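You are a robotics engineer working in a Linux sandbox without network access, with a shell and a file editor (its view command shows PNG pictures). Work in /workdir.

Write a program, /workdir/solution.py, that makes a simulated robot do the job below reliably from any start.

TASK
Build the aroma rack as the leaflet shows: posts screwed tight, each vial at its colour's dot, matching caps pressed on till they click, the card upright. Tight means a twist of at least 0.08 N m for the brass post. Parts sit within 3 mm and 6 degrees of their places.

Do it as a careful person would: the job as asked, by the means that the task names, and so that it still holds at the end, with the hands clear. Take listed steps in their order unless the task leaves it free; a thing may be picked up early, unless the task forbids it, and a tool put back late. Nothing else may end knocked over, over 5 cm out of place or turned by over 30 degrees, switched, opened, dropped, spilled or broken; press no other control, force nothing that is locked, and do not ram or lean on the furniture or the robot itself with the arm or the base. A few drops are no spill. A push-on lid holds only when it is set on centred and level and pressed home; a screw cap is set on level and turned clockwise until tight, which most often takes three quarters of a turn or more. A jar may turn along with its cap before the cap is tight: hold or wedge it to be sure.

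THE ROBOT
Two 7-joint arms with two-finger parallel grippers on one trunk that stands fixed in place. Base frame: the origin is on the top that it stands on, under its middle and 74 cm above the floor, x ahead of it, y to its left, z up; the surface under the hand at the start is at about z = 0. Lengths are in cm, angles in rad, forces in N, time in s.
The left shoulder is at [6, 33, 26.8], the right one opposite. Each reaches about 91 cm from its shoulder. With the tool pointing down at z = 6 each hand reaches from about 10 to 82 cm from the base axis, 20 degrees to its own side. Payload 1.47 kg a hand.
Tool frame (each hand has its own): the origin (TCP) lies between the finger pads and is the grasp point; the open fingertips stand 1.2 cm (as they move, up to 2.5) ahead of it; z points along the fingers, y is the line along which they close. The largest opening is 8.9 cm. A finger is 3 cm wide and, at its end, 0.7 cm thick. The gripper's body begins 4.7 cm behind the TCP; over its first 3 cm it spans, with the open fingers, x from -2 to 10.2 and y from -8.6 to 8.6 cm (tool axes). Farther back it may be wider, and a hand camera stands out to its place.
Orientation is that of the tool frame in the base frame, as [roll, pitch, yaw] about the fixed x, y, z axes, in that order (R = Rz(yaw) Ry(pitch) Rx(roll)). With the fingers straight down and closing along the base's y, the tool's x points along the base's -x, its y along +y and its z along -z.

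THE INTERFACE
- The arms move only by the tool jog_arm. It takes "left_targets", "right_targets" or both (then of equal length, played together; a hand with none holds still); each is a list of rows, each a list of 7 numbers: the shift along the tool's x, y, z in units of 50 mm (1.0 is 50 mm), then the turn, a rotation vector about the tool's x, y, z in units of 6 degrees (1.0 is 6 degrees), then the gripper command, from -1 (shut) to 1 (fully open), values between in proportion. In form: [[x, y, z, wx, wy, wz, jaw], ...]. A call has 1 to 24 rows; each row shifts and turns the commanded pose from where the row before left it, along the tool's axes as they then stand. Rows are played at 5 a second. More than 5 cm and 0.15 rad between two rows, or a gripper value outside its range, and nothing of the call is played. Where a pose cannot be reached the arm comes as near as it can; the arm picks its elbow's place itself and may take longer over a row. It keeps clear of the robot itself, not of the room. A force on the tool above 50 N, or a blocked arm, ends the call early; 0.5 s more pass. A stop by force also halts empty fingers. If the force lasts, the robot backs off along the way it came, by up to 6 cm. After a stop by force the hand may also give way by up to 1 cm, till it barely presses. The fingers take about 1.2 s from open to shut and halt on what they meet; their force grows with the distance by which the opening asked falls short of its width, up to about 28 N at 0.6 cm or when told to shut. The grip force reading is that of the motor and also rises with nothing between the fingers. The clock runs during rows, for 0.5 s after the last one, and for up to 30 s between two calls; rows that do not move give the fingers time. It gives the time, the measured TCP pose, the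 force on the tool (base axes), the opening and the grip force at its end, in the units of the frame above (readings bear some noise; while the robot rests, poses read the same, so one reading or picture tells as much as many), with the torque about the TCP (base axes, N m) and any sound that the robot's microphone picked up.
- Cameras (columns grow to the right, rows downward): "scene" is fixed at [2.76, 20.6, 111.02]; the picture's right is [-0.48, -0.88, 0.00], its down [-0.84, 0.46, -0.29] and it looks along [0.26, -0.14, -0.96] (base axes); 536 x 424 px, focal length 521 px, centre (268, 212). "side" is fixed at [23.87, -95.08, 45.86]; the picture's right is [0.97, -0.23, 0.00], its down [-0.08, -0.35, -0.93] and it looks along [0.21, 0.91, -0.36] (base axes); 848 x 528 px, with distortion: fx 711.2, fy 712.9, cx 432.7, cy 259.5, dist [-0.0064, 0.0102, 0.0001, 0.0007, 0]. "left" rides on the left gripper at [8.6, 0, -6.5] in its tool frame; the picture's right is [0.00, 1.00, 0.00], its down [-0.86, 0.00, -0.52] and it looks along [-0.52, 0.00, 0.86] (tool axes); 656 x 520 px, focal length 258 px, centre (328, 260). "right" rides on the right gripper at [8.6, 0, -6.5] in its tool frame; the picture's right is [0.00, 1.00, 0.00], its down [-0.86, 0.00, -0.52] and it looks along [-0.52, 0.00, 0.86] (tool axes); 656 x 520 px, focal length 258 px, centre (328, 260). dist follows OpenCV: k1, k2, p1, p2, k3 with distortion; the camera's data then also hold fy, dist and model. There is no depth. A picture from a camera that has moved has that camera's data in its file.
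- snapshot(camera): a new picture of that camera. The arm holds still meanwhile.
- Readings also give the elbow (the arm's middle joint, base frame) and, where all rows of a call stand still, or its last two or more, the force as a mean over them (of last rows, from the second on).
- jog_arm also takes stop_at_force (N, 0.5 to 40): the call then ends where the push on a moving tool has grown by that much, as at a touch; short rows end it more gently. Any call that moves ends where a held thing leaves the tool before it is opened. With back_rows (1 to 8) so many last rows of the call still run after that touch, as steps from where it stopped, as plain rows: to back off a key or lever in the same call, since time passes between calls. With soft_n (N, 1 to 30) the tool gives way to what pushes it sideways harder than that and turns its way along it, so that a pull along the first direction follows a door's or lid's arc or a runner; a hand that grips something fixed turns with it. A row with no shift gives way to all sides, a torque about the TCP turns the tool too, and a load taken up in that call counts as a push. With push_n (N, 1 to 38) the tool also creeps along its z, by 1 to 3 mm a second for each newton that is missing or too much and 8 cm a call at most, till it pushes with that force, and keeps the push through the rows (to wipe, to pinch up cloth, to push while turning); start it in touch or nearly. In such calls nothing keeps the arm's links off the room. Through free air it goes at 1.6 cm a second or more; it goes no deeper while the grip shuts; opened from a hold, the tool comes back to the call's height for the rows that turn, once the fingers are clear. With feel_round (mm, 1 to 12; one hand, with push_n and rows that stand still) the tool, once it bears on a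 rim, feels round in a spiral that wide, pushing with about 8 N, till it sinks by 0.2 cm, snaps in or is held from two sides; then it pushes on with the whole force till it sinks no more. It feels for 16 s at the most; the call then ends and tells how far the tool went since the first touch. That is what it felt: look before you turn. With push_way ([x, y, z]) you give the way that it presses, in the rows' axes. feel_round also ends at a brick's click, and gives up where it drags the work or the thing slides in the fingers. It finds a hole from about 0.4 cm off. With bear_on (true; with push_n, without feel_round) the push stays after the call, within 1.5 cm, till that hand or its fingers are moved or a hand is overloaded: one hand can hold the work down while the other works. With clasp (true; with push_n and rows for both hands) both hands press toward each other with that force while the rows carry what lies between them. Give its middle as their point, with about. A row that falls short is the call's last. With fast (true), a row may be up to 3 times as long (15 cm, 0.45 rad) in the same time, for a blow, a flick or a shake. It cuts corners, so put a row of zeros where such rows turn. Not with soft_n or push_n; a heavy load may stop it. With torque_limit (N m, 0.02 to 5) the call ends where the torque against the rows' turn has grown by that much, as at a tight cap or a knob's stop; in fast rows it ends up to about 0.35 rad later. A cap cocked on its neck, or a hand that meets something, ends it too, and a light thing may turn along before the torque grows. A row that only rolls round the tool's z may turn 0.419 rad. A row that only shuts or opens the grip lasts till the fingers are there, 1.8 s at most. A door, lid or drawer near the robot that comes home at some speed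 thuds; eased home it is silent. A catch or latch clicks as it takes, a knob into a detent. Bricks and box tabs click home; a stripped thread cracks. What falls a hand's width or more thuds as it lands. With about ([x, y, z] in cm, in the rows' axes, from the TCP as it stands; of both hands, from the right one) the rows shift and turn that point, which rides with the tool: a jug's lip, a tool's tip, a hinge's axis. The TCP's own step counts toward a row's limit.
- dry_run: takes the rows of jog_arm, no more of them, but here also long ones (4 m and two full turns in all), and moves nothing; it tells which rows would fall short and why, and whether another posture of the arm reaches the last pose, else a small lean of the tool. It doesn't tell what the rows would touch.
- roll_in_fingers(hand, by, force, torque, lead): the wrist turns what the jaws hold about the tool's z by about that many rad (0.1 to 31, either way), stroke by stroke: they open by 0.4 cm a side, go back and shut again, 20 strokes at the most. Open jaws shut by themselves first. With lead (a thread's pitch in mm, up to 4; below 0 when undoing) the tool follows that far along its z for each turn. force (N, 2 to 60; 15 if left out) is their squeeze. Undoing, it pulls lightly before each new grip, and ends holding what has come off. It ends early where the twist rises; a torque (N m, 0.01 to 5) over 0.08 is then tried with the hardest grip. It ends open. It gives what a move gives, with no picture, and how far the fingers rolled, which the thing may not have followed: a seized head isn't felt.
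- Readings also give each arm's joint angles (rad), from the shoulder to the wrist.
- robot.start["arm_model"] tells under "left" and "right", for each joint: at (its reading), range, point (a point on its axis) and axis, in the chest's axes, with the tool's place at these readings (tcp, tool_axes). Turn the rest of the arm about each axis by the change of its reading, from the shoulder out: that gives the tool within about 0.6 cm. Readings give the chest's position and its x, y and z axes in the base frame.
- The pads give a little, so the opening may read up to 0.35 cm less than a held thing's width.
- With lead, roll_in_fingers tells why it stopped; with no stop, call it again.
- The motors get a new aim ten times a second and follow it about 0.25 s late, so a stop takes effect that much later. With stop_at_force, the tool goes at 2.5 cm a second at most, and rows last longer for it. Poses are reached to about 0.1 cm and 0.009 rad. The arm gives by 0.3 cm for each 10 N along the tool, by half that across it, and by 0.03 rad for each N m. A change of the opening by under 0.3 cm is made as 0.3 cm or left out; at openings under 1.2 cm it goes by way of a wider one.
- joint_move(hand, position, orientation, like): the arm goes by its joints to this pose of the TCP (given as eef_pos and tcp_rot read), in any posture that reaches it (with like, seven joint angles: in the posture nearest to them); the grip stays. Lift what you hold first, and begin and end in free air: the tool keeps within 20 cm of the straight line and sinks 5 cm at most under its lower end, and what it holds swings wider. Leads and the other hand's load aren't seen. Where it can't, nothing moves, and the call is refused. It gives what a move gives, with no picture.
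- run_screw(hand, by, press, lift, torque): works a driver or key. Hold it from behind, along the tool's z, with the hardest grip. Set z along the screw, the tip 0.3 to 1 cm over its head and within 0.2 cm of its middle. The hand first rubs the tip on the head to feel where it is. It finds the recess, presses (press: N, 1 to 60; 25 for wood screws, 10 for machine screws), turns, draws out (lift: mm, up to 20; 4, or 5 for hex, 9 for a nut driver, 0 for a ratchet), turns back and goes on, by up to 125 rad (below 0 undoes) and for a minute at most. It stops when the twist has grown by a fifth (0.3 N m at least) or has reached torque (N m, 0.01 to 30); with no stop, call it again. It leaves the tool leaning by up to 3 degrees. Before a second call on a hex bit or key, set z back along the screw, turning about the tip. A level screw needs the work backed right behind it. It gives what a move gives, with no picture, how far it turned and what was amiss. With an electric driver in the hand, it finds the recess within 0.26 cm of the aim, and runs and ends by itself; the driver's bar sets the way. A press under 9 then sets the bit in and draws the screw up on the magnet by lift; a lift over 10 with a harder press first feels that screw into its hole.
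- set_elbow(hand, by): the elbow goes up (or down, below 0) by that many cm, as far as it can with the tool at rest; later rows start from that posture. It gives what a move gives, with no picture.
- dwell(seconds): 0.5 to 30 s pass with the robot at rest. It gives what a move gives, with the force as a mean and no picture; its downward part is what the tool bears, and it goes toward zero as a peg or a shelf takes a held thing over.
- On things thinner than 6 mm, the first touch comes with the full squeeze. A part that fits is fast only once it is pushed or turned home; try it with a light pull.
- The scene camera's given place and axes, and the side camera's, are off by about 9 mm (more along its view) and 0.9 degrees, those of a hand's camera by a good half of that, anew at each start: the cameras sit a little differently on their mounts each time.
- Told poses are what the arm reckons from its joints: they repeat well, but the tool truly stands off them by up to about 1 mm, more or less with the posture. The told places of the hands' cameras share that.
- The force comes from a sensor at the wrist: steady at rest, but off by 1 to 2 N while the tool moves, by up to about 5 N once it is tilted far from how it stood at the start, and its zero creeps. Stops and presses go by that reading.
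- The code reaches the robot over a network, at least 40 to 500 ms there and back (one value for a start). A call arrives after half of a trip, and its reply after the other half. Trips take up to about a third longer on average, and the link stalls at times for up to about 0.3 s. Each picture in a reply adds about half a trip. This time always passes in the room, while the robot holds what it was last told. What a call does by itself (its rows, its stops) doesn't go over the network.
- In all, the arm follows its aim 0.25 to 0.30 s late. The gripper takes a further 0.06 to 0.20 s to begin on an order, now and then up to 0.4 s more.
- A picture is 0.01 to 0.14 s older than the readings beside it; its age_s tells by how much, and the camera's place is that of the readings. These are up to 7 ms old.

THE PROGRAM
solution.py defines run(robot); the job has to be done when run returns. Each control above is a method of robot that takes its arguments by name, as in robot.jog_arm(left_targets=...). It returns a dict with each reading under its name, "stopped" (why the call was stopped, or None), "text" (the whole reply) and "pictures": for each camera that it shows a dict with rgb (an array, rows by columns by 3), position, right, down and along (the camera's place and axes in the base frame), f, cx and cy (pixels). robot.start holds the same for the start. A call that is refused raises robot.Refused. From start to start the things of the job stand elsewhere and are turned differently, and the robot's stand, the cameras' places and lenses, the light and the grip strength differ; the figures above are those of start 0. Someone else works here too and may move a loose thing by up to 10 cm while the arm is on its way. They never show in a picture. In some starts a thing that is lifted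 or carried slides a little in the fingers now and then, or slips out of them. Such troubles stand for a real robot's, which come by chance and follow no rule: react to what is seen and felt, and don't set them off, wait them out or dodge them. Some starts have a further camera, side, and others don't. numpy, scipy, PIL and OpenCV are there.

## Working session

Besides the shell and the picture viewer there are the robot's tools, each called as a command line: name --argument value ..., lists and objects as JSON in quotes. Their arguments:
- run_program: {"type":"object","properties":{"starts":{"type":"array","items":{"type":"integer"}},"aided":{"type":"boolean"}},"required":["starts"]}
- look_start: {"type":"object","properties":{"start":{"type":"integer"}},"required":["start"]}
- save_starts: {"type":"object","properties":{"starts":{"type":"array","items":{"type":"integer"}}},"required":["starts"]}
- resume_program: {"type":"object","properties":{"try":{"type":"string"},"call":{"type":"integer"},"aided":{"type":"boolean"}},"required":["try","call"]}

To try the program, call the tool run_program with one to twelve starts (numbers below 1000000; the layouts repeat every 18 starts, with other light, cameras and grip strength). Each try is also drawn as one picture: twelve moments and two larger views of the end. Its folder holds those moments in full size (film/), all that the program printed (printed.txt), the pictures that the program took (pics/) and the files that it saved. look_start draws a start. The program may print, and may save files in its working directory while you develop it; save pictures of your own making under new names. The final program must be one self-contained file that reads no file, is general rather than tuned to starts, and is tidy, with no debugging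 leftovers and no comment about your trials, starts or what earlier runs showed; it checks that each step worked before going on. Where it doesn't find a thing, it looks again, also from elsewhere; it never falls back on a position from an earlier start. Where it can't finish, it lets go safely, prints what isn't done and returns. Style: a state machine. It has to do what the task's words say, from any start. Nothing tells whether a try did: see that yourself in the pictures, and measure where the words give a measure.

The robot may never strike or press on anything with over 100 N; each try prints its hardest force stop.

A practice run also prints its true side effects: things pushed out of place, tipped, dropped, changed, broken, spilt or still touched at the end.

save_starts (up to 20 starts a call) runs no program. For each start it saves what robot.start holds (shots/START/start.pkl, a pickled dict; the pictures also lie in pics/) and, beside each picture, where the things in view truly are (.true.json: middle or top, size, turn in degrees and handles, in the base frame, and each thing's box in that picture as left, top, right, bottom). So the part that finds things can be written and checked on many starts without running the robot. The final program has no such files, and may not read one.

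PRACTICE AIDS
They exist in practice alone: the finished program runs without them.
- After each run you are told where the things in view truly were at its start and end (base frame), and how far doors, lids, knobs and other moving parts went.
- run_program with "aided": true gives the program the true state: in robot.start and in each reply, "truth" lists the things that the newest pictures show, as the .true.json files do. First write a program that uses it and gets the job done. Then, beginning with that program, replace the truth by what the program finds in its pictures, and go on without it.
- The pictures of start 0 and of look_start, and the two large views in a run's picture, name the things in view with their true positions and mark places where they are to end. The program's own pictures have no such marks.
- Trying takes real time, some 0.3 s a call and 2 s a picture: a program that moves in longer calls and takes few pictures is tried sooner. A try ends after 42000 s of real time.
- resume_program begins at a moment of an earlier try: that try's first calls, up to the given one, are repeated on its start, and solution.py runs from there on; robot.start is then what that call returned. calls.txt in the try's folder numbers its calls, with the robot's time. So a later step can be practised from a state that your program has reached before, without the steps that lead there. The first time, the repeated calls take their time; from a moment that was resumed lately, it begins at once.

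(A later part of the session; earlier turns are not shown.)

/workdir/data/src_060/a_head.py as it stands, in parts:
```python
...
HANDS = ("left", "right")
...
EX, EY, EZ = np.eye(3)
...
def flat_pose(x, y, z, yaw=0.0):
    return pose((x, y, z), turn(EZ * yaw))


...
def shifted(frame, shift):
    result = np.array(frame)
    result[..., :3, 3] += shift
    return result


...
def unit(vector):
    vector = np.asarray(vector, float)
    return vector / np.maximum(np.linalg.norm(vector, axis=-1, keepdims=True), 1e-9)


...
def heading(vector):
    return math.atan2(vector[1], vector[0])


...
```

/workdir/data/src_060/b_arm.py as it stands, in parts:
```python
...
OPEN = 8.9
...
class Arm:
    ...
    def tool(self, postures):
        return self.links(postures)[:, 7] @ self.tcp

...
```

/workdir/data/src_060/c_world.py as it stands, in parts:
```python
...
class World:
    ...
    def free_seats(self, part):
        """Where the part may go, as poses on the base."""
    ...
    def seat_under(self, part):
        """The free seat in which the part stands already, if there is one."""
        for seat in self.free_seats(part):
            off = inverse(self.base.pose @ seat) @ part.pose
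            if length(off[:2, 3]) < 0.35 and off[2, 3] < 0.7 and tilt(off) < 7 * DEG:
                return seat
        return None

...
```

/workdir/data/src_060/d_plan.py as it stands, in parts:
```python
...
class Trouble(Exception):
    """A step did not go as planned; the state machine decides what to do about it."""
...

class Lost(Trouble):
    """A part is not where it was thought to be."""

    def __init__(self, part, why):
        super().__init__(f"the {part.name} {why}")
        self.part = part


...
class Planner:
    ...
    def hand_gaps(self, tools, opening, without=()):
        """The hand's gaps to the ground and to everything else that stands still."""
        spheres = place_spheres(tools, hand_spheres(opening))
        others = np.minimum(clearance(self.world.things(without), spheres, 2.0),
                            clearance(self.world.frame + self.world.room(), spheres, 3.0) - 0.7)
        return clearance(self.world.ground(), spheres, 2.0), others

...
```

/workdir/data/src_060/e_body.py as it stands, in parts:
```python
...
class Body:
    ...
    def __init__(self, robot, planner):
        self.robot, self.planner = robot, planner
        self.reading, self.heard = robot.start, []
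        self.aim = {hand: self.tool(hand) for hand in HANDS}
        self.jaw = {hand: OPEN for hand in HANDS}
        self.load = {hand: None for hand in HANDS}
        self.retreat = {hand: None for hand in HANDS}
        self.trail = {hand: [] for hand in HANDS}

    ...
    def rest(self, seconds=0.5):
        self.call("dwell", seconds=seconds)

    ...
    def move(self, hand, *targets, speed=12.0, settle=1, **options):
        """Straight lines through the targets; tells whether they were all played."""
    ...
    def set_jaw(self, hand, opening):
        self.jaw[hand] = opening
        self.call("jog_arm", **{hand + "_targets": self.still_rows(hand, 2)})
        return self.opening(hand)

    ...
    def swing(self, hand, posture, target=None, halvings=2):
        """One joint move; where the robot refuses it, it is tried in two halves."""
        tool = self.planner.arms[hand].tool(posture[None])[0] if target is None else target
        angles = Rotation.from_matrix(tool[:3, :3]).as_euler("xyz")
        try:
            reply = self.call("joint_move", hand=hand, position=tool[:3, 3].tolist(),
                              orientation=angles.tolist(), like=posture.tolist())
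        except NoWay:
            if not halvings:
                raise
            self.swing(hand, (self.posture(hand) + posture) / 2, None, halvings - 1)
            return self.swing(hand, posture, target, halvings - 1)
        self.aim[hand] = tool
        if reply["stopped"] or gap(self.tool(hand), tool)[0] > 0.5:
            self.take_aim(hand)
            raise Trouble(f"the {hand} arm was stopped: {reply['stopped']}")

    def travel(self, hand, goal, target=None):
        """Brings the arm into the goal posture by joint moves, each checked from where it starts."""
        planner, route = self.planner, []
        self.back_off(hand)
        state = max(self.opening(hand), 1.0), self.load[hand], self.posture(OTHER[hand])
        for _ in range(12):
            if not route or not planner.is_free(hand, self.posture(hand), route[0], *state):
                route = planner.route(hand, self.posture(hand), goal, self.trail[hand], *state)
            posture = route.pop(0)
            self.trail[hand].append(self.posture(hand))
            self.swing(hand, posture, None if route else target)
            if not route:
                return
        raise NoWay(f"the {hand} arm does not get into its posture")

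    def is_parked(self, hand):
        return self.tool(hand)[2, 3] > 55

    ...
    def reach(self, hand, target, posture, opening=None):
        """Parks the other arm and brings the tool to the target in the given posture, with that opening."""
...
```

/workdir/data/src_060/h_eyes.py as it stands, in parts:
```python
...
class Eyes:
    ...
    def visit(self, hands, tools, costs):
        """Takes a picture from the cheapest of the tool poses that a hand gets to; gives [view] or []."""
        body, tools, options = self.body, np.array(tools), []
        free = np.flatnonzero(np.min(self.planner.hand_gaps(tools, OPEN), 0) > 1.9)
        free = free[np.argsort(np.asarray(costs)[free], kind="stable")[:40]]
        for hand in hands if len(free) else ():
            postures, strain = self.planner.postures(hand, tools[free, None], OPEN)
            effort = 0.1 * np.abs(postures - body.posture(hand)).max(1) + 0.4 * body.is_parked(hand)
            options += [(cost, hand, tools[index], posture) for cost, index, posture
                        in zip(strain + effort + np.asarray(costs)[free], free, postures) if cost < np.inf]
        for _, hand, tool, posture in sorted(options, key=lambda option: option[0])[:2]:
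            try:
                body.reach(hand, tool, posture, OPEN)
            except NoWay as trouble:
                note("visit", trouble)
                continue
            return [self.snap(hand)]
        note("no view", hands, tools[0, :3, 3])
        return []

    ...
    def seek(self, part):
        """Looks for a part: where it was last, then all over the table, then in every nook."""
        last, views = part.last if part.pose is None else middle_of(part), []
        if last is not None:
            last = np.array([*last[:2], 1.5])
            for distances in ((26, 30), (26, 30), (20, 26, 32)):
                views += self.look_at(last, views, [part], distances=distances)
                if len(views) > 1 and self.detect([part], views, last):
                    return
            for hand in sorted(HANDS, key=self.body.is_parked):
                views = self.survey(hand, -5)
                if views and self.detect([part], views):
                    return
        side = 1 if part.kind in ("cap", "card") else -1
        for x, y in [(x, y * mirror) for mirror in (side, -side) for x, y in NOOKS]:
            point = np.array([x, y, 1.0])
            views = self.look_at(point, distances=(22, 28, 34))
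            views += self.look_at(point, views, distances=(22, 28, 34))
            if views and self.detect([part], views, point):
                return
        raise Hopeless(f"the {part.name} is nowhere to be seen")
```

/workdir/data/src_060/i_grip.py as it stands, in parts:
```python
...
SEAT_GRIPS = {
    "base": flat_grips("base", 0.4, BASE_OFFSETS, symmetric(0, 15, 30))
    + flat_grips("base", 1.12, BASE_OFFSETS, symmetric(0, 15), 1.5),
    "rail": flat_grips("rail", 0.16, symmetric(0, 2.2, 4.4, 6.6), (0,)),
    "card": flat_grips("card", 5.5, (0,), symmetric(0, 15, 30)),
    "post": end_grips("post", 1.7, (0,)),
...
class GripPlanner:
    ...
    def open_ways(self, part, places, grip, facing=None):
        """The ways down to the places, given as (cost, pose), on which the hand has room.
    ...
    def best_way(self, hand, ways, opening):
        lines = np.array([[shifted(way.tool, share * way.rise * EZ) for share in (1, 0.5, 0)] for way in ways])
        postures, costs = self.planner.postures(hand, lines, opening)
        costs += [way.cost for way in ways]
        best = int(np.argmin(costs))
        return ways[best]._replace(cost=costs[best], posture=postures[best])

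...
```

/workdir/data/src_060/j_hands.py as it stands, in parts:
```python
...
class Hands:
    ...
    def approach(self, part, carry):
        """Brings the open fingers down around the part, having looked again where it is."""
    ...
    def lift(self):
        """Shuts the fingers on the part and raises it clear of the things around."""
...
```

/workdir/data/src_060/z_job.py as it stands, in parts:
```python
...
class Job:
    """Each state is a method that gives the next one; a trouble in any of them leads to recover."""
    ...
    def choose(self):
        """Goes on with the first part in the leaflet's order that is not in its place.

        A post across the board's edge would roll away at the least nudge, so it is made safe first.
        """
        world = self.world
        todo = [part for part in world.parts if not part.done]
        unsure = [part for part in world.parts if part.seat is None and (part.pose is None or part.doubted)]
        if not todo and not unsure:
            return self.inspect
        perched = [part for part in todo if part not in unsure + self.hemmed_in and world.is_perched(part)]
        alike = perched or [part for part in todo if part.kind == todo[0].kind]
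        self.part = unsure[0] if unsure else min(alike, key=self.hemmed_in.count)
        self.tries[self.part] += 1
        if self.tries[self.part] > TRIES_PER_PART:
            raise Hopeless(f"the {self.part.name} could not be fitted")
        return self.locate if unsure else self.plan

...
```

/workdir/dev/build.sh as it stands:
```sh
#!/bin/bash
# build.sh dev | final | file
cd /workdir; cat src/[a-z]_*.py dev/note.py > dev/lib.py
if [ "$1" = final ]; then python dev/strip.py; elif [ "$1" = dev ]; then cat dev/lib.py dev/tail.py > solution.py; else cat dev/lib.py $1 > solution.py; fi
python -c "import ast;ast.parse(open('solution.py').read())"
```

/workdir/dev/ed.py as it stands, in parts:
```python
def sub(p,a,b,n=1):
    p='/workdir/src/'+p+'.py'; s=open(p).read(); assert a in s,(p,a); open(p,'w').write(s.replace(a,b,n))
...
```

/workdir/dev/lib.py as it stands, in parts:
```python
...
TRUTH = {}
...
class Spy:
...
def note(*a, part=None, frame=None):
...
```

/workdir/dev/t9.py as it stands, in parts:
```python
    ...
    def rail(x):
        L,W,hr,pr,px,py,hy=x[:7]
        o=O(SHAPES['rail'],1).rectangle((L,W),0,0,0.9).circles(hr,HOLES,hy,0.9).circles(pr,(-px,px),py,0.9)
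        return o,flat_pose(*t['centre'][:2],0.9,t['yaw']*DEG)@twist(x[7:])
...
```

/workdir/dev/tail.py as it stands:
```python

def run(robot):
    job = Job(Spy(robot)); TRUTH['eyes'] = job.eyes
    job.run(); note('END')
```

```bash
cd /workdir && grep -l "rail" dev/p*.py; cat dev/ed.py; cat src/i_grip.py
```

```text
dev/p5.py
dev/p6.py
dev/p9.py
def sub(p,a,b,n=1):
    p='/workdir/src/'+p+'.py'; s=open(p).read(); assert a in s,(p,a); open(p,'w').write(s.replace(a,b,n))
def cut(p,a,z,b):
    """replace from a up to (not including) z"""
    p='/workdir/src/'+p+'.py'; s=open(p).read(); i=s.index(a); j=s.index(z,i+1) if z else len(s); open(p,'w').write(s[:i]+b+s[j:])


# ---------------------------------------------------------------------------------------------
# Choosing grips
# ---------------------------------------------------------------------------------------------

WIDTHS = {"base": BASE[1], "rail": RAIL[1], "card": CARD[1], "post": 2 * POST_RADIUS, "vial": 2 * VIAL_RADIUS,
          "cap": 2 * CAP_RADIUS}
PAD_HALF, PAD_LENGTH = 1.5, 3.0

Grip = namedtuple("Grip", "cost tool width opening")
Way = namedtuple("Way", "cost frame tool rise posture")
Carry = namedtuple("Carry", "cost hand grip pick place")


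def with_plays(cost, tips, rotation, width):
    """A grip with the fingertips' middle at tips: approached wide open, and barely open for tight places."""
    tool = pose(tips - rotation[:, 2] * reach_of_tips(width), rotation)
    return [Grip(cost + extra, tool, width, min(OPEN, width + 2 * play)) for play, extra in ((0.8, 0.0), (0.3, 0.9))]


def end_grips(kind, lowest, pitches, short=0.0):
    """Grips from above the upper end of a round part, down to that height and so far short of its axis."""
    grips = []
    for pitch in pitches:
        rotation, lean = tool_down(0, pitch * DEG), abs(math.sin(pitch * DEG))
        tips = EZ * (lowest + PAD_HALF * lean) + EX * np.sign(rotation[0, 2]) * (1.3 * lean - short)
        grips += with_plays(abs(pitch) / 20 + 2 * short, tips, rotation, WIDTHS[kind])
    return grips


def side_grips(kind, heights, pitches, best_pitch):
    """Grips across a round part, centred at the heights, no deeper than they can be while it lies."""
    grips, axis = [], np.outer(np.arange(-4, 4, 0.05), EZ)
    for (rank, height), pitch, less in itertools.product(enumerate(heights), pitches, (0.0, 0.22)):
        for rotation in (tool_down(0, pitch * DEG), tool_down(0, -pitch * DEG)):
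            depth = min(1.0, WIDTHS[kind] / 2 - 0.16) - less - PAD_HALF * abs(math.cos(pitch * DEG))
            tips = EX * np.sign(rotation[0, 2]) * depth
            local = (axis - tips) @ rotation
            held = axis[(np.abs(local[:, 0]) < PAD_HALF) & (local[:, 2] < 0) & (local[:, 2] > -PAD_LENGTH)]
            cost = 0.3 * rank + abs(pitch - best_pitch) / 25 + 5 * less
            grips += with_plays(cost, tips + height * EZ - held.mean(0), rotation, WIDTHS[kind])
    return grips


def tipping_grips(frame):
    """Grips on a cap, upright in the frame, whose fingertips clear the ground both as it stands and as it lies."""
    grips = []
    for rank, pitch in enumerate(symmetric(60, 66, 53, 46)):
        rotation, angle = tool_down(0, pitch * DEG), abs(pitch * DEG)
        beyond = np.sign(rotation[0, 2]) * (CAP_RADIUS - 0.22 - PAD_HALF * math.cos(angle))
        tips = beyond, 0, 0.22 + PAD_HALF * math.sin(angle)
        grips += with_plays(0.5 + 0.15 * rank, apply(frame, tips), frame[:3, :3] @ rotation, WIDTHS["cap"])
    return grips


def lengthwise_grips(kind):
    """Grips on both ends of a round part that lies; they serve where its sides cannot be reached."""
    grips = []
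    for (shift, depth, cost), sense in itertools.product(((0, 0.6, 1.5), (1.0, 0.45, 2), (-1.0, 0.45, 2)), (1, -1)):
        rotation = np.column_stack([sense * EY, sense * EZ, EX])
        grips += with_plays(cost, np.array([depth, shift, HEIGHTS[kind] / 2]), rotation, HEIGHTS[kind])
    return grips if HEIGHTS[kind] < OPEN - 1 else []


def flat_grips(kind, lowest, offsets, pitches, extra=0.0):
    """Grips from above across the width of the base, the rail or the card."""
    grips = []
    for (rank, x), pitch, yaw in itertools.product(enumerate(offsets), pitches, (0, math.pi)):
        tips = np.array([x, 0, lowest + PAD_HALF * abs(math.sin(pitch * DEG))])
        grips += with_plays(extra + abs(pitch) / 20 + 0.3 * rank, tips, tool_down(yaw, pitch * DEG), WIDTHS[kind])
    return grips


def edge_grips(heights, pitches):
    """Grips on the side edges of a card that lies with its y up; those with pitch > 0 serve once it is upright too."""
    grips = []
    for (rank, pitch), (order, height), sense in itertools.product(enumerate(pitches), enumerate(heights), (1, -1)):
        forward = -EY * math.cos(pitch * DEG) - EZ * math.sin(pitch * DEG)
        tips = height * EZ + (PAD_HALF * abs(math.sin(pitch * DEG)) - 0.04) * EY
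        rotation = np.column_stack([np.cross(sense * EX, forward), sense * EX, forward])
        grips += with_plays(0.4 * rank + 0.2 * order, tips, rotation, CARD[0])
    return grips


def symmetries(kind, angles=range(0, 360, 15)):
    angles = angles if kind in PAINTED else (0,) if kind == "base" else (0, 180)
    return np.array([flat_pose(0, 0, 0, angle * DEG) for angle in angles])


def spun_level(frame):
    """The pose of a round part that lies, turned about its axis so that its y is level."""
    across = unit(np.cross(EZ, frame[:3, 2]))
    return pose(frame[:3, 3], np.column_stack([np.cross(across, frame[:3, 2]), across, frame[:3, 2]]))


BASE_OFFSETS = (1, 3, -1, 5, -3, 7, -5)
# Grips with which a part goes into its seat, and for round parts those to stand it up or lay it down.
SEAT_GRIPS = {
    "base": flat_grips("base", 0.4, BASE_OFFSETS, symmetric(0, 15, 30))
    + flat_grips("base", 1.12, BASE_OFFSETS, symmetric(0, 15), 1.5),
    "rail": flat_grips("rail", 0.16, symmetric(0, 2.2, 4.4, 6.6), (0,)),
    "card": flat_grips("card", 5.5, (0,), symmetric(0, 15, 30)),
    "post": end_grips("post", 1.7, (0,)),
    "vial": end_grips("vial", 7.0, symmetric(0, 15, 30)),
    "cap": end_grips("cap", 0.25, (0,))}
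STAND_GRIPS = {
    "post": end_grips("post", 1.7, symmetric(0, 15, 30, 45)) + side_grips("post", (3.2, 2.4), (65, 50, 78), 65),
    "vial": end_grips("vial", 6.0, symmetric(0, 15, 30, 45))
    + side_grips("vial", (6.0, 7.0, 5.0, 7.8), (65, 50, 78), 65),
    "cap": end_grips("cap", 0.25, symmetric(0, 15, 30, 45, 60)) + tipping_grips(np.eye(4))
    + end_grips("cap", 0.2, symmetric(2, 12, 22, 32), 0.9)}
LAY_HEIGHTS = {"post": (2.2, 3.3, 1.0, 4.3, 0.0), "cap": (0.85,),
               "vial": (4.6, 3.6, 5.6, 2.6, 6.6, 1.6, 7.6, 0.8, 8.3, 0.0, 9.0)}
LAY_GRIPS = {kind: side_grips(kind, heights, (90, 75, 105, 60, 120, 45, 135), 90) + lengthwise_grips(kind)
             for kind, heights in LAY_HEIGHTS.items()}
LAY_GRIPS["cap"] += tipping_grips(pose(CAP_HEIGHT * EZ, turn(EY * math.pi)))
LAY_GRIPS["card"] = edge_grips((4.5, 2.5, 6.5, 1.0, 8.0), symmetric(0, 20, 40))
EDGE_GRIPS = edge_grips((6.5, 4.5), (30, 18, 45))
SHUT = Grip(0.0, None, 0.0, 0.0)
DETOUR, STEP_BACK, ROLL_RISE = 2.5, 3.0, 6.0


class GripPlanner:
    """Finds a hand and a grip with which a part can be both taken and set where it has to go."""

    def __init__(self, planner):
        self.planner, self.world = planner, planner.world
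        self.avoid, self.failures, self.moved_from = [], Counter(), defaultdict(list)

    def shun(self, part, carry, way):
        """Makes a way that has failed, and the hand that tried it, dearer for later plans."""
        self.avoid.append(way.tool)
        self.failures[part, carry.hand] += 1

    def rise(self, part, frame):
        """How far over this pose the hand, with the part or without, is clear of the things around."""
        middle = middle_of(part, frame)
        around = {"base": 22, "rail": 17}.get(part.kind, 9)
        tops = [solid.frame[2, 3] + solid.extent[2] for solid in self.world.things([part])
                if solid.distance(np.array([*middle[:2], solid.frame[2, 3]])) < around]
        return max([6.0] + [top + 2.8 - min(frame[2, 3], middle[2]) for top in tops])

    def squeeze(self, part, tools, grip, least=0.14):
        """What it costs that the hand comes near things on its way down to the tools; inf if too near."""
        costs = 5 * np.abs(tools[:, 2, 1])
        costs[(np.abs(tools[:, 2, 1]) > 0.4) | (tools[:, 2, 2] > -0.15)] = np.inf
        for failed in self.avoid:
            costs += 1.5 * (np.abs(tools - failed)[:, :3].max(1) < (0.3, 0.3, 0.3, 0.6)).all(1)
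        for width, heights in ((grip.width, (0,)), (grip.opening, (0,)), (grip.opening, (0, 1, 2.2, 3.5, 5, 7))):
            todo = np.flatnonzero(costs < np.inf)
            if len(todo):
                line = np.stack([shifted(tools[todo], height * EZ) for height in heights], 1)
                ground, others = (gaps.min(1) for gaps in self.planner.hand_gaps(line, width, [part]))
                fits = (ground > least - 0.06) & (others > least)
                costs[todo] += np.where(fits, 2 * np.maximum(0, 0.7 - others) ** 2, np.inf)
        return costs

    def open_ways(self, part, places, grip, facing=None):
        """The ways down to the places, given as (cost, pose), on which the hand has room.

        The card's faces look alike, but it is turned round only where it has to be taken by its edges.
        """
        ways = []
        for cost, frame in places:
            if part.kind in PAINTED and is_lying(frame):
                frames = spun_level(frame) @ symmetries(part.kind, np.add.outer((0, 180), (0, 7, -7, 15, -15)).ravel())
            else:
                frames = frame @ symmetries(part.kind)[:1 if grip.width == CARD[1] else None]
            tools, rise = frames @ grip.tool, self.rise(part, frame)
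            costs = cost + self.squeeze(part, tools, grip)
            if facing is not None:
                costs += 0.1 * np.clip(((tools[:, :3, 3] - facing) * tools[:, :3, 0])[:, :2].sum(1), 0, 12)
            ways += [Way(*way, rise, None) for way in zip(costs, frames, tools) if way[0] < np.inf]
        return sorted(ways, key=lambda way: way.cost)[:60]

    def best_way(self, hand, ways, opening):
        lines = np.array([[shifted(way.tool, share * way.rise * EZ) for share in (1, 0.5, 0)] for way in ways])
        postures, costs = self.planner.postures(hand, lines, opening)
        costs += [way.cost for way in ways]
        best = int(np.argmin(costs))
        return ways[best]._replace(cost=costs[best], posture=postures[best])

    def carry(self, part, goals, grips, facing=None):
        """The cheapest carry of the part to one of the goals, given as (cost, pose); None if there is none."""
        best = None
        for grip in sorted(grips, key=lambda grip: grip.cost):
            if best is not None and best.cost < grip.cost + 0.6:
                break
            picks = self.open_ways(part, [(0.0, part.pose)], grip)
            places = self.open_ways(part, goals, grip, facing) if picks else []
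            for hand in HANDS if places else ():
                pick = self.best_way(hand, picks, grip.opening)
                if pick.cost < np.inf:
                    place = self.best_way(hand, places, grip.opening)
                    cost = grip.cost + pick.cost + place.cost + 0.5 * self.failures[part, hand]
                    if cost < (np.inf if best is None else best.cost):
                        best = Carry(cost, hand, grip, pick, place)
        return best

    def room_for(self, part, frames, margin):
        """The gap, up to the margin, that the part would have to other things at each of the poses."""
        return clearance(self.world.things([part]) + self.world.frame + self.world.room(),
                         place_spheres(frames, COVERS[part.kind]), margin)

    def stands(self, part, near, count=3):
        """Free places on the board, as (cost, pose), to stand a round part on; close to the point is cheap."""
        world = self.world
        frames = world.board @ np.array([flat_pose(x, y, BOARD_TOP)
                                         for x in range(-12, 13, 2) for y in range(-34, 35, 2)])
        points = frames[:, :3, 3]
        costs = 0.01 * np.linalg.norm(points - near, axis=1) + 0.4 * (6 - self.room_for(part, frames, 6.0))
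        costs += 0.03 * np.abs(points[:, 0] - 35) + 0.02 * np.maximum(0, np.abs(points[:, 1]) - 20)
        chosen = []
        for index in np.argsort(costs):
            if len(chosen) < count and all(length(points[index] - points[other]) > 7 for other in chosen):
                chosen.append(index)
        return [(costs[index] - costs.min(), frames[index]) for index in chosen]

    def couches(self, part, near):
        """Free places, as (cost, pose), to lay a round part or the card down on; none is like one that it has had.

        A round part is best laid across the board, so that it cannot roll off one of the long edges.
        """
        middle, earlier = pose(-HEIGHTS[part.kind] / 2 * EZ), self.moved_from[part]

        def is_new(frame):
            return all(length(middle_of(part, frame) - middle_of(part, old)) > 5 or frame[:3, 2] @ old[:3, 2] < 0.6
                       for old in earlier + [part.pose])

        places = [(cost + len(earlier) + 0.8 * abs(math.sin(yaw)) * (part.kind in PAINTED),
                   lying_pose(frame[:3, 3] + WIDTHS[part.kind] / 2 * EZ, yaw) @ middle)
                  for cost, frame in self.stands(part, near, 2 + len(earlier)) for yaw in np.arange(0, 360, 45) * DEG]
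        return [(cost, frame) for cost, frame in places
                if is_new(frame) and self.room_for(part, frame[None], 1.0)[0] > 0.3]

    def bed_costs(self, frames):
        """How ill each pose suits the base: it has to lie wholly on the board, clear of things and in easy reach."""
        corners = place_spheres(frames, sphere_grid((-19, 19), (-3.9, 3.9), (0,), 0))[..., :3]
        gaps, rows = self.room_for(self.world.base, frames, 4.0), frames @ (ROW_X, 0, 0, 1)
        swept = place_spheres(frames, sphere_grid((ROW_X - PIN_HOLE_X, ROW_X + PIN_HOLE_X), (ROW_Y,), (9.5,), 5.5))
        gaps = np.minimum(gaps, 4 * clearance(self.world.things([self.world.base]) + self.world.frame, swept, 1.0))
        costs = 0.5 * (4 - gaps) + 0.12 * np.abs(rows[:, 0] - 30) + 0.03 * np.abs(rows[:, 1]) + np.abs(frames[:, 0, 0])
        return np.where(self.world.on_board(corners, 0.3).all(1) & (gaps > 0.8), costs, np.inf)

    def beds(self, count=6):
        """The best places for the base, as (cost, pose)."""
        world = self.world
        yaw = math.copysign(math.pi / 2, heading((inverse(world.board) @ world.base.pose)[:3, 0]))
        frames = world.board @ np.array([flat_pose(x, y, BOARD_TOP, yaw + skew * DEG) for x in range(-11, 11)
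                                         for y in range(-12, 13, 2) for skew in symmetric(0, 10, 20)])
        costs = self.bed_costs(frames)
        return [(costs[index], frames[index]) for index in np.argsort(costs)[:count] if costs[index] < np.inf]

    def base_carry(self):
        """A carry that puts the base flat on the board in easy reach; None if it lies well enough."""
        base, beds = self.world.base, self.beds()
        here = self.bed_costs(base.pose[None])[0] if tilt(base.pose) < 0.7 * DEG else np.inf
        if not beds or here < beds[0][0] + 1.0:
            return None
        carry = self.carry(base, beds, SEAT_GRIPS["base"])
        if carry is None and here == np.inf:
            raise Hopeless("the base cannot be gripped")
        return carry

    def next_carry(self, part, seats):
        """The next carry on the part's way to a seat: that seat, or None for a place in between, and the carry."""
        base, kind, options = self.world.base.pose, part.kind, []
        grips = SEAT_GRIPS[kind] if part.pose[2, 2] > 0.7 else []
        stopovers = [(self.stands, STAND_GRIPS), (self.couches, LAY_GRIPS)] if kind in PAINTED else []
        if kind == "card" and tilt(part.pose) > 10 * DEG:
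            grips, stopovers = grips + EDGE_GRIPS, [(self.couches, LAY_GRIPS)]
        for seat in seats:
            carry = self.carry(part, [(0.0, base @ seat)], grips, apply(base, (ROW_X, 0, 0)))
            options += [(carry.cost, seat, carry)] if carry else []
        detour, near = DETOUR if options else 0.0, (part.pose[:3, 3] + apply(base, seats[0][:3, 3])) / 2
        for goals, grips in stopovers:
            if all(option[0] > detour + 0.5 for option in options):
                carry = self.carry(part, goals(part, near), grips[kind])
                options += [(carry.cost + detour, None, carry)] if carry else []
            detour += DETOUR
        return min(options, key=lambda option: option[0], default=(0, None, None))[1:]

    def shifts(self, part):
        """Level shifts, as (cost, shift), that would slide a hemmed-in part into the open; the best come first."""
        world, frame = self.world, part.pose
        along = frame[:3, 2] if is_lying(frame) else frame[:3, 0]
        if part.kind == "card" or (part.kind in PAINTED and not is_lying(frame)):
            ways = [(0.4 * (angle % 90 > 0), level(heading(along) + angle * DEG)) for angle in range(0, 360, 30)]
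        else:
            ways = [(0.8 * (skew != 0), level(heading(along) + (back + skew) * DEG))
                    for back in (0, 180) for skew in symmetric(0, 20)]
        options = []
        for (cost, way), far in itertools.product(ways, (4, 7, 11, 16)):
            path = np.array([shifted(frame, step * way) for step in range(far + 1)])
            over_ground = clearance(world.ground(), place_spheres(path, COVERS[part.kind]))
            gaps = np.minimum(self.room_for(part, path, 5.0), 5 + 20 * over_ground)
            end = middle_of(part, path[-1])[:2]
            graze = max(0.0, min(gaps[0], 0) - gaps.min() - 0.25)
            if graze < 0.6 and ((TABLE_LOW + 10 < end) & (end < TABLE_HIGH - 10)).all():
                options.append((cost + 10 * graze + 0.12 * far - self.room_for(part, path[-1:], 4.0)[0], far * way))
        return sorted(options, key=lambda option: option[0])

    def behind(self, part, way):
        """Where the fingertips start to push the part that way; None if they would pass over it."""
        body, middle = place_spheres(part.pose, COVERS[part.kind]), middle_of(part)
        ahead = body[:, :3] @ way - body[:, 3]
        *rear, radius = body[ahead < ahead.min() + 0.2].mean(0)
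        tips = rear - (radius + 2.3) * way
        if part.kind == "card":
            tips = middle + (tips - middle) @ way * way
        floor = self.world.floor(tips + np.outer((-1.5, 0, 1.5), way)).max()
        tips[2] = max(rear[2] - 0.35, floor + 0.28)
        return tips if floor < rear[2] + 0.2 else None

    def push(self, part):
        """A stroke of the shut fingertips that slides the part into the open, as a carry; None if there is none."""
        leans = [lean for lean in itertools.product(symmetric(0, 15, 30), repeat=2) if math.hypot(*lean) < 35]
        turns = np.array([pose(rotation=tool_down(yaw * DEG, pitch * DEG, roll * DEG))
                          for yaw in range(0, 360, 30) for pitch, roll in leans])
        turns = turns @ pose(-reach_of_tips(0.0) * EZ)
        fingers = place_spheres(turns, hand_spheres(0.0))
        turns[:, 2, 3] -= (fingers[..., 2] - fingers[..., 3]).min(1)
        rise, best = self.rise(part, part.pose), None
        for cost, shift in self.shifts(part):
            if best is not None and best.cost < cost + 1:
                break
            tips, stroke = self.behind(part, unit(shift)), shift + 1.5 * unit(shift)
            if tips is None:
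                continue
            starts = flat_pose(*tips, heading(shift)) @ turns
            costs = cost + 4 * (1 + starts[:, 2, 2]) + np.abs(starts[:, :3, 0] @ unit(shift))
            for failed in self.avoid:
                costs += 1.5 * (np.linalg.norm(starts[:, :3, 3] - failed[:3, 3], axis=1) < 1.5)
            steps = [(height * EZ, ()) for height in (0, 1.5, 3, 5, 7)]
            steps += [(share * stroke + height * EZ, [part]) for share in np.linspace(1, 0.1, 10) for height in (0, 4)]
            for step, without in steps:
                todo = np.flatnonzero(costs < np.inf)
                if len(todo):
                    gaps = np.min(self.planner.hand_gaps(shifted(starts[todo], step), 0.0, without), 0)
                    costs[todo[gaps < 0.15]] = np.inf
            todo = np.argsort(costs)[:min(60, np.isfinite(costs).sum())]
            lines = np.stack([shifted(starts[todo], step)
                              for step in (rise * EZ, 0, stroke / 2, stroke, stroke + rise * EZ)], 1)
            for hand in HANDS if len(todo) else ():
                postures, strain = self.planner.postures(hand, lines, 0.0)
                strain += costs[todo] + 0.5 * self.failures[part, hand]
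                index = np.argmin(strain)
                if strain[index] < (np.inf if best is None else best.cost):
                    ways = [Way(0.0, shifted(part.pose, moved), lines[index, row], rise, postures[index])
                            for moved, row in ((0, 1), (shift, 3))]
                    best = Carry(strain[index], hand, SHUT, *ways)
        return best

    def roll(self, part):
        """A stroke of the shut fingertips over a round part by a wall that rolls it out; None if there is none.

        The hand reaches no farther than is known to be free, so its margins are checked a step back from the wall.
        """
        if part.kind not in PAINTED or not is_lying(part.pose):
            return None
        radius, middle = WIDTHS[part.kind] / 2, apply(part.pose, SHAPES[part.kind][0].frame[:3, 3])
        across = unit(np.cross(EZ, part.pose[:3, 2]))
        gaps = clearance(self.world.walls(), np.array([[(*middle + step * across, 0)] for step in (-1, 1)]), 12)
        if abs(gaps[1] - gaps[0]) < 1.0:
            return None
        way, free, carries = across * np.sign(gaps[1] - gaps[0]), max(radius, gaps.mean() - 1.3), []
        for lean, swing, sense in itertools.product(np.radians((23, 27)), np.radians(symmetric(0, 11, 22)), (1, -1)):
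            slope = way * math.cos(lean) - EZ * math.sin(lean)
            normal = np.cross(slope, np.cross(EZ, way))
            reach = min(2.7, (free + radius * math.sin(lean) - 0.2) / math.cos(lean))
            tips = middle + (radius + 0.6 * abs(swing)) * normal + (PAD_HALF - reach) * slope
            rotation = turn(swing * slope) @ np.column_stack([sense * slope, np.cross(sense * slope, normal), -normal])
            start = pose(tips - reach_of_tips(0.0) * rotation[:, 2], rotation)
            end, spheres = shifted(start, 0.85 * reach * (way + slope)), place_spheres(start, hand_spheres(0.0))
            line = shifted([shifted(start, ROLL_RISE * EZ), start, end], STEP_BACK * way)
            if (((middle - spheres[:, :3]) @ way + spheres[:, 3]).max() > free
                    or np.min(self.planner.hand_gaps(line, 0.0, [part])) < 0.05):
                continue
            for hand in HANDS:
                (posture,), (cost,) = self.planner.postures(hand, line[None], 0.0)
                ways = [Way(0.0, shifted(part.pose, moved * way), tool, ROLL_RISE, posture)
                        for moved, tool in ((0, start), (reach, end))]
                carries.append(Carry(cost + 2 * abs(swing) + 0.5 * self.failures[part, hand], hand, SHUT, *ways))
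        return min((carry for carry in carries if carry.cost < np.inf), key=lambda carry: carry.cost, default=None)
```

```bash
cd /workdir/dev && python - <<'EOF'
from ed import *
sub('d_plan','''class Lost(Trouble):''','''class Blocked(Trouble):
    """An arm has run into something that was not known to be there."""


class Lost(Trouble):''')
sub('e_body','''        self.reading, self.heard = robot.start, []
''','''        self.reading, self.heard, self.barred = robot.start, [], []
''')
sub('e_body','''            raise Trouble(f"the {hand} arm was stopped: {reply['stopped']}")

    def travel(self, hand, goal, target=None):
        """Brings the arm into the goal posture by joint moves, each checked from where it starts."""
''','''            if "left the tool" in (reply["stopped"] or ""):
                raise Trouble(f"the {hand} hand has lost its load")
            raise Blocked(f"the {hand} arm was stopped: {reply['stopped']}")

    def travel(self, hand, goal, target=None):
        """Brings the arm into the goal posture by joint moves, each checked from where it starts.

        A blocked arm goes back the way it came, and its goal is barred to later looks.
        """
''')
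sub('e_body','''            self.swing(hand, posture, None if route else target)
            if not route:''','''            try:
                self.swing(hand, posture, None if route else target)
            except Blocked:
                self.barred.append(planner.arms[hand].tool(goal[None])[0, :3, 3])
                self.swing(hand, self.trail[hand].pop())
                raise
            if not route:''')
sub('h_eyes','''        free = np.flatnonzero(np.min(self.planner.hand_gaps(tools, OPEN), 0) > 1.9)
''','''        apart = [np.linalg.norm(tools[:, :3, 3] - place, axis=1) - 3 for place in body.barred]
        free = np.flatnonzero(np.min([*self.planner.hand_gaps(tools, OPEN), *apart], 0) > 1.9)
''')
sub('h_eyes','(26, 30), (26, 30), (20, 26, 32)','(26, 30), (26, 30), (23, 28, 33)')
sub('z_job','''        A post across the board's edge would roll away at the least nudge, so it is made safe first.
''','''        A missing part is sought first, since the hands could run into it. A post across the board's edge would roll
        away at the least nudge, so it is made safe next.
''')
sub('z_job','''        if not todo and not unsure:
''','''        unsure.sort(key=lambda part: part.pose is not None)
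        if not todo and not unsure:
''')
EOF
cat > p19.py <<'EOF'

def drop_rail(job, rng, trial):
    w, body, hands, part = job.world, job.body, job.hands, job.world.rail
    grips = hands.grips
    carry = grips.carry(part, [(0.0, part.pose)], SEAT_GRIPS['rail'])
    part.seat, part.done = None, False
    job.part, job.carry, job.seat = part, carry, w.free_seats(part)[0]
    hands.approach(part, carry); hands.lift(); hand = carry.hand
    seat = w.base.pose @ job.seat
    for _ in range(30):
        share = [0.0, rng.uniform(0.03, 0.15), rng.uniform(0.1, 0.4), rng.uniform(0, 0.06), rng.uniform(0.1, 0.5)][trial % 5]
        frame = flat_pose(*(seat[:3, 3] + share * np.array([18, rng.uniform(-14, 14), 0]) + (*rng.normal(0, 0.08, 2), rng.uniform(5, 7))), heading(seat[:3, 0]) + share * rng.uniform(-1.3, 1.3))
        ways = grips.open_ways(part, [(0.0, frame)], carry.grip)
        if not ways: continue
        way = grips.best_way(hand, [x._replace(rise=0.1) for x in ways], carry.grip.opening)
        if way.cost < np.inf: break
    body.reach(hand, way.tool, way.posture)
    body.jaw[hand] = 5.0
    toward = unit((seat - frame)[:3, 3] * (1, 1, 0)) if share else 0
    body.move(hand, shifted(body.aim[hand], 3 * toward + 0.5 * EZ), speed=6, settle=3)
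    body.rest(1.0); body.set_jaw(hand, 0.0); body.rest(1.0)
    note('DROP', f'{share:.2f}', frame[:3, 3], [(t['centre'], t['yaw'], t['tilt'], t['foot_top_z']) for t in body.robot._r.snapshot(camera='scene').get('truth', []) if 'rail' in t['name']])

def run(robot):
    spy = Spy(robot); spy.start = dict(robot.start)
    spy.start['pictures'] = {h: robot.snapshot(camera=h)['pictures'][h] for h in HANDS}
    job = Job(spy); TRUTH['eyes'] = job.eyes; w = job.world
    rng = np.random.default_rng(int(robot.start['left_joint angles'][0] * 1000) % 1000 + SEED)
    plain = job.choose
    def choose():
        w.base.done = True
        for post in w.posts:
            if not post.done and post.pose is not None and w.seat_under(post) is not None:
                post.seat, post.done, post.doubted = w.seat_under(post), True, False
        if w.rail.done: return None
        return plain()
    job.choose = choose
    job.run(); note('END')
    for trial in range(TRIALS):
        if not w.rail.done: break
        job.tries.clear(); job.hemmed_in.clear(); job.hands.grips.avoid.clear(); job.hands.grips.failures.clear()
        try:
            drop_rail(job, rng, trial)
            job.trouble, job.failed = Trouble('slip'), job.insert
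        except Trouble as trouble:
            note('HARNESS', trouble); job.trouble, job.failed = trouble, None; w.rail.doubted = True
        job.survey = job.recover
        job.run(); note('END', w.rail.done)
SEED, TRIALS = 0, 10
EOF
cd .. && dev/build.sh dev/p19.py
```

```text
(no output)
```

resume_program --try "060_start516" --call 216 --aided true

```text
start 516: the program ran to its end; ended at 3362 s after 1304 calls; force stops 3, the hardest at 60 N; side effects: none; picture: runs/063_start516/film.png
truly, at the start (base frame, cm): aroma rack base middle [19.5, -6.9, 2.6], turned -90.0 degrees; holed rail middle [38.2, -13.7, 1.4], turned 110.0 degrees; cherry vial middle [27.3, 18.1, 5.8], turned -90.0 degrees; lemon vial middle [24.3, 25.1, 5.8], turned -90.0 degrees; mint vial middle [34.3, 18.2, 5.8], turned -90.0 degrees; violet vial middle [17.3, 25.1, 5.8], turned -90.0 degrees; pepper vial middle [31.3, 25.1, 5.8], turned -90.0 degrees; key card middle [39.4, -34.8, 5.4], turned -90.0 degrees; brass post middle [9.8, 13.9, 0.8], turned 61.0 degrees; brass post middle [19.2, -35.0, 1.7], turned -34.0 degrees; red vial cap middle [24.8, -41.5, 1.8], turned -176.0 degrees; yellow vial cap middle [27.1, -23.0, 1.8], turned -81.0 degrees; green vial cap middle [34.7, -40.1, 1.8], turned -2.0 degrees; purple vial cap middle [34.8, -34.5, 1.8], turned 9.0 degrees; black vial cap middle [17.4, -38.9, 1.8], turned -90.0 degrees; beige work board middle [29.8, -6.9, 1.6], turned -90.0 degrees
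truly, at the end (base frame, cm): aroma rack base middle [19.4, -6.8, 2.6], turned -90.0 degrees; holed rail middle [11.5, -0.8, 0.5], turned 89.0 degrees; cherry vial middle [27.3, 18.1, 5.8], turned -90.0 degrees; lemon vial middle [24.3, 25.1, 5.8], turned -90.0 degrees; mint vial middle [34.3, 18.2, 5.8], turned -90.0 degrees; violet vial middle [17.3, 25.1, 5.8], turned -90.0 degrees; pepper vial middle [31.3, 25.1, 5.8], turned -90.0 degrees; key card middle [39.4, -34.8, 5.4], turned -90.0 degrees; brass post middle [19.7, -15.4, 5.9], turned 144.0 degrees; brass post middle [19.8, 9.8, 5.9], turned 142.0 degrees; red vial cap middle [24.8, -41.5, 1.8], turned -176.0 degrees; yellow vial cap middle [27.1, -23.0, 1.8], turned -81.0 degrees; green vial cap middle [34.7, -40.1, 1.8], turned -2.0 degrees; purple vial cap middle [34.8, -34.5, 1.8], turned 9.0 degrees; black vial cap middle [17.4, -38.9, 1.8], turned -90.0 degrees
truly, parts that move: door lever turns from 0 (shut) to 40 (open) degrees: -0 at the start, -0 to -0 on the way, -0 at the end; door turns from 0 (shut) to 100 (open) degrees: 0 at the start, 0 to 0 on the way, 0 at the end
Not done (the rail could not be fitted): rail, red vial, yellow vial, green vial, purple vial, black vial, red cap, yellow cap, green cap, purple cap, black cap, card.
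```

```bash
cd /workdir && cp data/final_060.py solution.py; d=$(ls -d runs/063*); grep -E 'DROP|END|TROUBLE|HARNESS|PUSH|REVISIT|detect rail|PLAN' $d/log.txt | cut -c1-230
```

```text
[82 736s p24] PLAN rail seat left 0.55 0.00 0.27 6.00 
[97 787s p28] TROUBLE insert the left hand has lost its load 
[97 787s p28] TROUBLE put_back the rail has slipped out of the fingers 
[110 807s p32] PUSH rail right -1.02 [ 0.19 -4.    0.  ] 
[129 848s p35] PLAN rail seat left 2.73 0.90 0.61 11.53 
[155 897s p43] END 
[175 931s p47] DROP 0.00 [19.65 -2.89 13.43] [([19.7, -2.8, 7.8], 90.0, 0, [7.3, 8.2])] 
[175 931s p47] TROUBLE put_back the rail has slipped out of the fingers 
[187 949s p51] REVISIT rail 
[200 974s p54] END True 
[220 1007s p58] DROP 0.03 [20.47 -2.79 12.94] [([19.7, -2.8, 9.2], 87.0, 0, [8.7, 9.6])] 
[220 1007s p58] TROUBLE put_back the rail has slipped out of the fingers 
[404 1400s p102] TROUBLE locate the left arm was stopped: stopped (left hand): the force on the tool passed its limit at 50 N (the readings are from after the stop); the commanded pose is now the measured one 
[489 1574s p123] PLAN rail seat left 1.10 0.00 0.81 6.00 
[493 1582s p124] TROUBLE take the rail is not at its place 
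[583 1773s p147] PLAN rail seat right 1.94 0.30 0.85 6.00 
[590 1790s p148] TROUBLE take the rail is not at its place 
[674 1965s p170] TROUBLE locate the left arm was stopped: stopped (left hand): the arm was blocked (upper arm on something outside); the commanded pose is now the measured one 
[756 2145s p190] TROUBLE locate the left arm was stopped: stopped (left hand): the arm was blocked (upper arm on something outside); the commanded pose is now the measured one 
[836 2354s p209] PLAN rail seat left 1.80 0.30 0.72 6.00 
[841 2378s p210] TROUBLE take the rail is not at its place 
[917 2530s p232] PLAN rail seat left 2.42 0.00 1.14 6.00 
[922 2551s p233] TROUBLE take the rail is not at its place 
[1008 2733s p255] TROUBLE locate the left arm was stopped: stopped (left hand): the force on the tool passed its limit at 57 N (the readings are from after the stop); the commanded pose is now the measured one 
[1013 2743s p255] TROUBLE locate the left arm was stopped: stopped (left hand): the force on the tool passed its limit at 60 N (the readings are from after the stop); the commanded pose is now the measured one 
[1184 3093s p297] PUSH rail left 1.12 [-2.16  6.66  0.  ] 
[1190 3109s p298] TROUBLE push the rail is not at its place 
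[1197 3121s p300] PUSH rail right 3.19 [0.14 4.   0.  ] 
[1215 3162s p303] PUSH rail right 0.63 [-2.59 -6.5   0.  ] 
[1231 3201s p306] PUSH rail right 1.22 [ 0.02 -4.    0.  ] 
[1246 3238s p309] PUSH rail left 1.29 [0.02 4.   0.  ] 
[1265 3281s p312] PUSH rail left 2.29 [0.03 4.   0.  ] 
[1280 3315s p315] PUSH rail right 1.51 [-0.05 -4.    0.  ] 
[1298 3357s p318] TROUBLE choose the rail could not be fitted 
[1300 3362s p318] END False 
```

```bash
cd /workdir && d=$(ls -d runs/063*); awk '{n=substr($1,2)+0; if (n>=220 && n<=1030) print}' $d/log.txt | grep -v 'confirm\|doubt' | cut -c1-200 | head -90
```

```text
[220 1007s p58] DROP 0.03 [20.47 -2.79 12.94] [([19.7, -2.8, 9.2], 87.0, 0, [8.7, 9.6])] 
[220 1007s p58] TROUBLE put_back the rail has slipped out of the fingers 
[284 1147s p75] REFUSED left from [ 0.35 -0.21 -0.13  1.41 -0.77  1.75 -1.04] like [-0.9  -0.6   1.4   2.14 -1.49  1.77 -2.1 ] at [44.37 25.77 56.76] other [ 1.64  0.18 -1.7   0.71 -0.04  1.7   0.02] 
[286 1154s p75] REFUSED left from [-1.92 -0.47  1.87  1.04  2.27 -1.62  1.31] like [-0.9  -0.6   1.4   2.14 -1.49  1.77 -2.1 ] at [44.37 25.77 56.76] other [ 1.64  0.18 -1.7   0.71 -0.04  1.69  0.02] 
[287 1154s p75] REFUSED left from [-1.92 -0.47  1.87  1.04  2.27 -1.62  1.31] like [-1.41 -0.53  1.64  1.59  0.39  0.08 -0.4 ] at [66.45  0.15 61.29] other [ 1.64  0.18 -1.7   0.71 -0.04  1.69  0.02] 
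[287 1154s p75] visit joint_move was refused: it found no way there; nothing moved 
[288 1154s p75] REFUSED left from [-1.92 -0.47  1.87  1.04  2.27 -1.62  1.31] like [-2.45 -1.52  0.43  2.21  1.05 -0.66 -0.74] at [19.06 30.2  85.66] other [ 1.64  0.18 -1.7   0.71 -0.04  1.69  0.02] 
[289 1154s p75] REFUSED left from [-1.92 -0.47  1.87  1.04  2.27 -1.62  1.31] like [-2.18 -0.99  1.15  1.62  1.66 -1.14  0.29] at [32.5  45.32 79.05] other [ 1.64  0.18 -1.7   0.71 -0.04  1.69  0.02] 
[290 1154s p75] REFUSED left from [-1.92 -0.47  1.87  1.04  2.27 -1.62  1.31] like [-2.05 -0.73  1.51  1.33  1.96 -1.38  0.8 ] at [38.55 45.59 70.02] other [ 1.64  0.18 -1.7   0.71 -0.04  1.69  0.02] 
[290 1154s p75] visit joint_move was refused: it found no way there; nothing moved 
[290 1154s p75] no view ('left', 'right') [-5.63 46.   12.39] 
[291 1154s p75] REFUSED left from [-1.92 -0.47  1.87  1.04  2.27 -1.62  1.31] like [-2.03 -1.15  0.99  1.56  1.58 -1.1   0.81] at [33.3  29.49 83.37] other [ 1.64  0.18 -1.7   0.71 -0.04  1.69  0.02] 
[292 1154s p75] REFUSED left from [-1.92 -0.47  1.87  1.04  2.27 -1.62  1.31] like [-1.97 -0.81  1.43  1.3   1.92 -1.36  1.06] at [38.55 39.84 73.17] other [ 1.64  0.18 -1.7   0.71 -0.04  1.69  0.02] 
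[305 1180s p77] visit the left arm has no free way 
[356 1282s p91] REFUSED left from [ 0.72 -0.52 -0.01  2.5   0.08  1.11 -1.06] like [ 1.6  0.2 -1.7  0.7  0.   1.7  0. ] at [49.17 27.82 74.41] other [ 1.65  0.18 -1.7   0.71 -0.04  1.69  0.02] 8.85 
[386 1354s p99] visit the left arm has no free way 
[404 1400s p102] TROUBLE locate the left arm was stopped: stopped (left hand): the force on the tool passed its limit at 50 N (the readings are from after the stop); the commanded pose is now the meas
[465 1528s p119] REFUSED left from [-0.99 -0.87 -0.14  1.55  0.59  1.86 -1.75] like [-2.19 -1.14 -0.54  2.13  0.84  1.78 -2.12] at [-1.54 44.29 61.04] other [ 1.66  0.18 -1.71  0.72 -0.05  1.69  0.02]
[489 1574s p123] PLAN rail seat left 1.10 0.00 0.81 6.00 
[493 1582s p124] TROUBLE take the rail is not at its place 
[557 1721s p143] REFUSED left from [-0.88 -0.71  1.4   2.18 -0.5   1.9  -1.42] like [-1.45 -1.45  1.95  1.51  0.01  2.91 -1.82] at [19.06  5.9  23.22] other [ 1.63  0.18 -1.68  0.71 -0.05  1.7   0.02]
[572 1747s p146] visit the left arm has no free way 
[573 1747s p146] REFUSED left from [-2.72 -1.07  0.01  2.83 -0.14  1.6  -0.61] like [-2.55 -1.34 -0.09  2.32 -0.11  1.62 -0.68] at [-9.87 37.69 46.9 ] other [ 1.63  0.18 -1.68  0.71 -0.05  1.7   0.02]
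[583 1773s p147] PLAN rail seat right 1.94 0.30 0.85 6.00 
[590 1790s p148] TROUBLE take the rail is not at its place 
[658 1933s p167] REFUSED left from [ 0.03 -0.34  0.47  1.53  0.18  1.5  -1.09] like [-1.41 -1.08  0.26  1.94  0.12  1.72 -1.89] at [19.95 47.   55.25] other [ 1.56  0.19 -1.64  0.68 -0.02  1.71  0.01]
[674 1965s p170] TROUBLE locate the left arm was stopped: stopped (left hand): the arm was blocked (upper arm on something outside); the commanded pose is now the measured one 
[674 1965s p170] visit the left arm has no free way 
[735 2100s p187] REFUSED left from [-0.95 -0.63  1.48  1.94 -0.04  2.26 -1.  ] like [-1.39 -1.2   1.89  1.07 -1.    1.61  0.23] at [ 46.37 -13.7   48.51] other [ 1.54  0.19 -1.63  0.68 -0.02  1.71  0.
[737 2102s p187] REFUSED left from [-1.21 -0.8   1.81  1.49 -0.62  2.   -0.3 ] like [-1.39 -1.2   1.89  1.07 -1.    1.61  0.23] at [ 46.37 -13.7   48.51] other [ 1.54  0.19 -1.63  0.68 -0.02  1.71  0.
[739 2104s p187] REFUSED left from [-1.33 -0.93  1.96  1.26 -0.9   1.87 -0.  ] like [-1.39 -1.2   1.89  1.07 -1.    1.61  0.23] at [ 46.37 -13.7   48.51] other [ 1.54  0.19 -1.63  0.68 -0.02  1.71  0.
[739 2104s p187] visit joint_move was refused: it found no way there; nothing moved 
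[754 2131s p190] visit the left arm has no free way 
[756 2145s p190] TROUBLE locate the left arm was stopped: stopped (left hand): the arm was blocked (upper arm on something outside); the commanded pose is now the measured one 
[815 2276s p207] visit the left arm has no free way 
[827 2340s p207] visit the left arm does not get into its posture 
[827 2340s p207] no view ('left', 'right') [-5.63 46.   12.39] 
[836 2354s p209] visit the left arm has no free way 
[836 2354s p209] visit the left arm has no free way 
[836 2354s p209] no view ('left', 'right') [-15.63  32.    12.39] 
[836 2354s p209] PLAN rail seat left 1.80 0.30 0.72 6.00 
[841 2378s p210] TROUBLE take the rail is not at its place 
[917 2530s p232] visit the left arm has no free way 
[917 2530s p232] visit the left arm has no free way 
[917 2530s p232] no view ('left', 'right') [-15.63  32.    12.39] 
[917 2530s p232] PLAN rail seat left 2.42 0.00 1.14 6.00 
[922 2551s p233] TROUBLE take the rail is not at its place 
[988 2697s p252] REFUSED left from [-1.73 -1.11  0.39  2.39 -0.17  2.74 -0.8 ] like [-1.9  -0.93  0.44  1.9  -0.74  2.96 -1.41] at [ 8.34 24.16 55.63] other [ 1.57  0.18 -1.64  0.69 -0.03  1.71  0.01]
[990 2698s p252] REFUSED left from [-1.77 -1.    0.39  2.13 -0.41  2.87 -1.03] like [-1.9  -0.93  0.44  1.9  -0.74  2.96 -1.41] at [ 8.34 24.16 55.63] other [ 1.57  0.18 -1.64  0.69 -0.03  1.71  0.01]
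[991 2698s p252] REFUSED left from [-1.77 -1.    0.39  2.13 -0.41  2.87 -1.03] like [-1.84 -0.96  0.42  2.01 -0.58  2.91 -1.22] at [ 7.63 24.93 52.35] other [ 1.57  0.18 -1.64  0.69 -0.03  1.71  0.01]
[991 2698s p252] visit joint_move was refused: it found no way there; nothing moved 
[1003 2717s p255] visit the left arm has no free way 
[1003 2717s p255] visit the left arm has no free way 
[1003 2717s p255] no view ('left', 'right') [-15.63  32.    12.39] 
[1005 2727s p255] REFUSED left from [-2.83 -0.84 -0.37  2.67 -0.14  0.93 -0.5 ] like [-2.19 -1.46 -0.07  2.29  0.29  1.57 -0.55] at [ 2.45 46.71 51.97] other [ 1.58  0.18 -1.64  0.69 -0.03  1.71  0.01
[1008 2733s p255] TROUBLE locate the left arm was stopped: stopped (left hand): the force on the tool passed its limit at 57 N (the readings are from after the stop); the commanded pose is now the mea
[1009 2733s p255] REFUSED left from [-2.79 -0.85 -0.41  2.67 -0.18  0.93 -0.46] like [-2.55 -1.34 -0.19  2.18  0.4   1.48 -0.66] at [-5.24 43.67 58.59] other [ 1.57  0.18 -1.64  0.69 -0.03  1.71  0.01
[1013 2743s p255] TROUBLE locate the left arm was stopped: stopped (left hand): the force on the tool passed its limit at 60 N (the readings are from after the stop); the commanded pose is now the mea
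```

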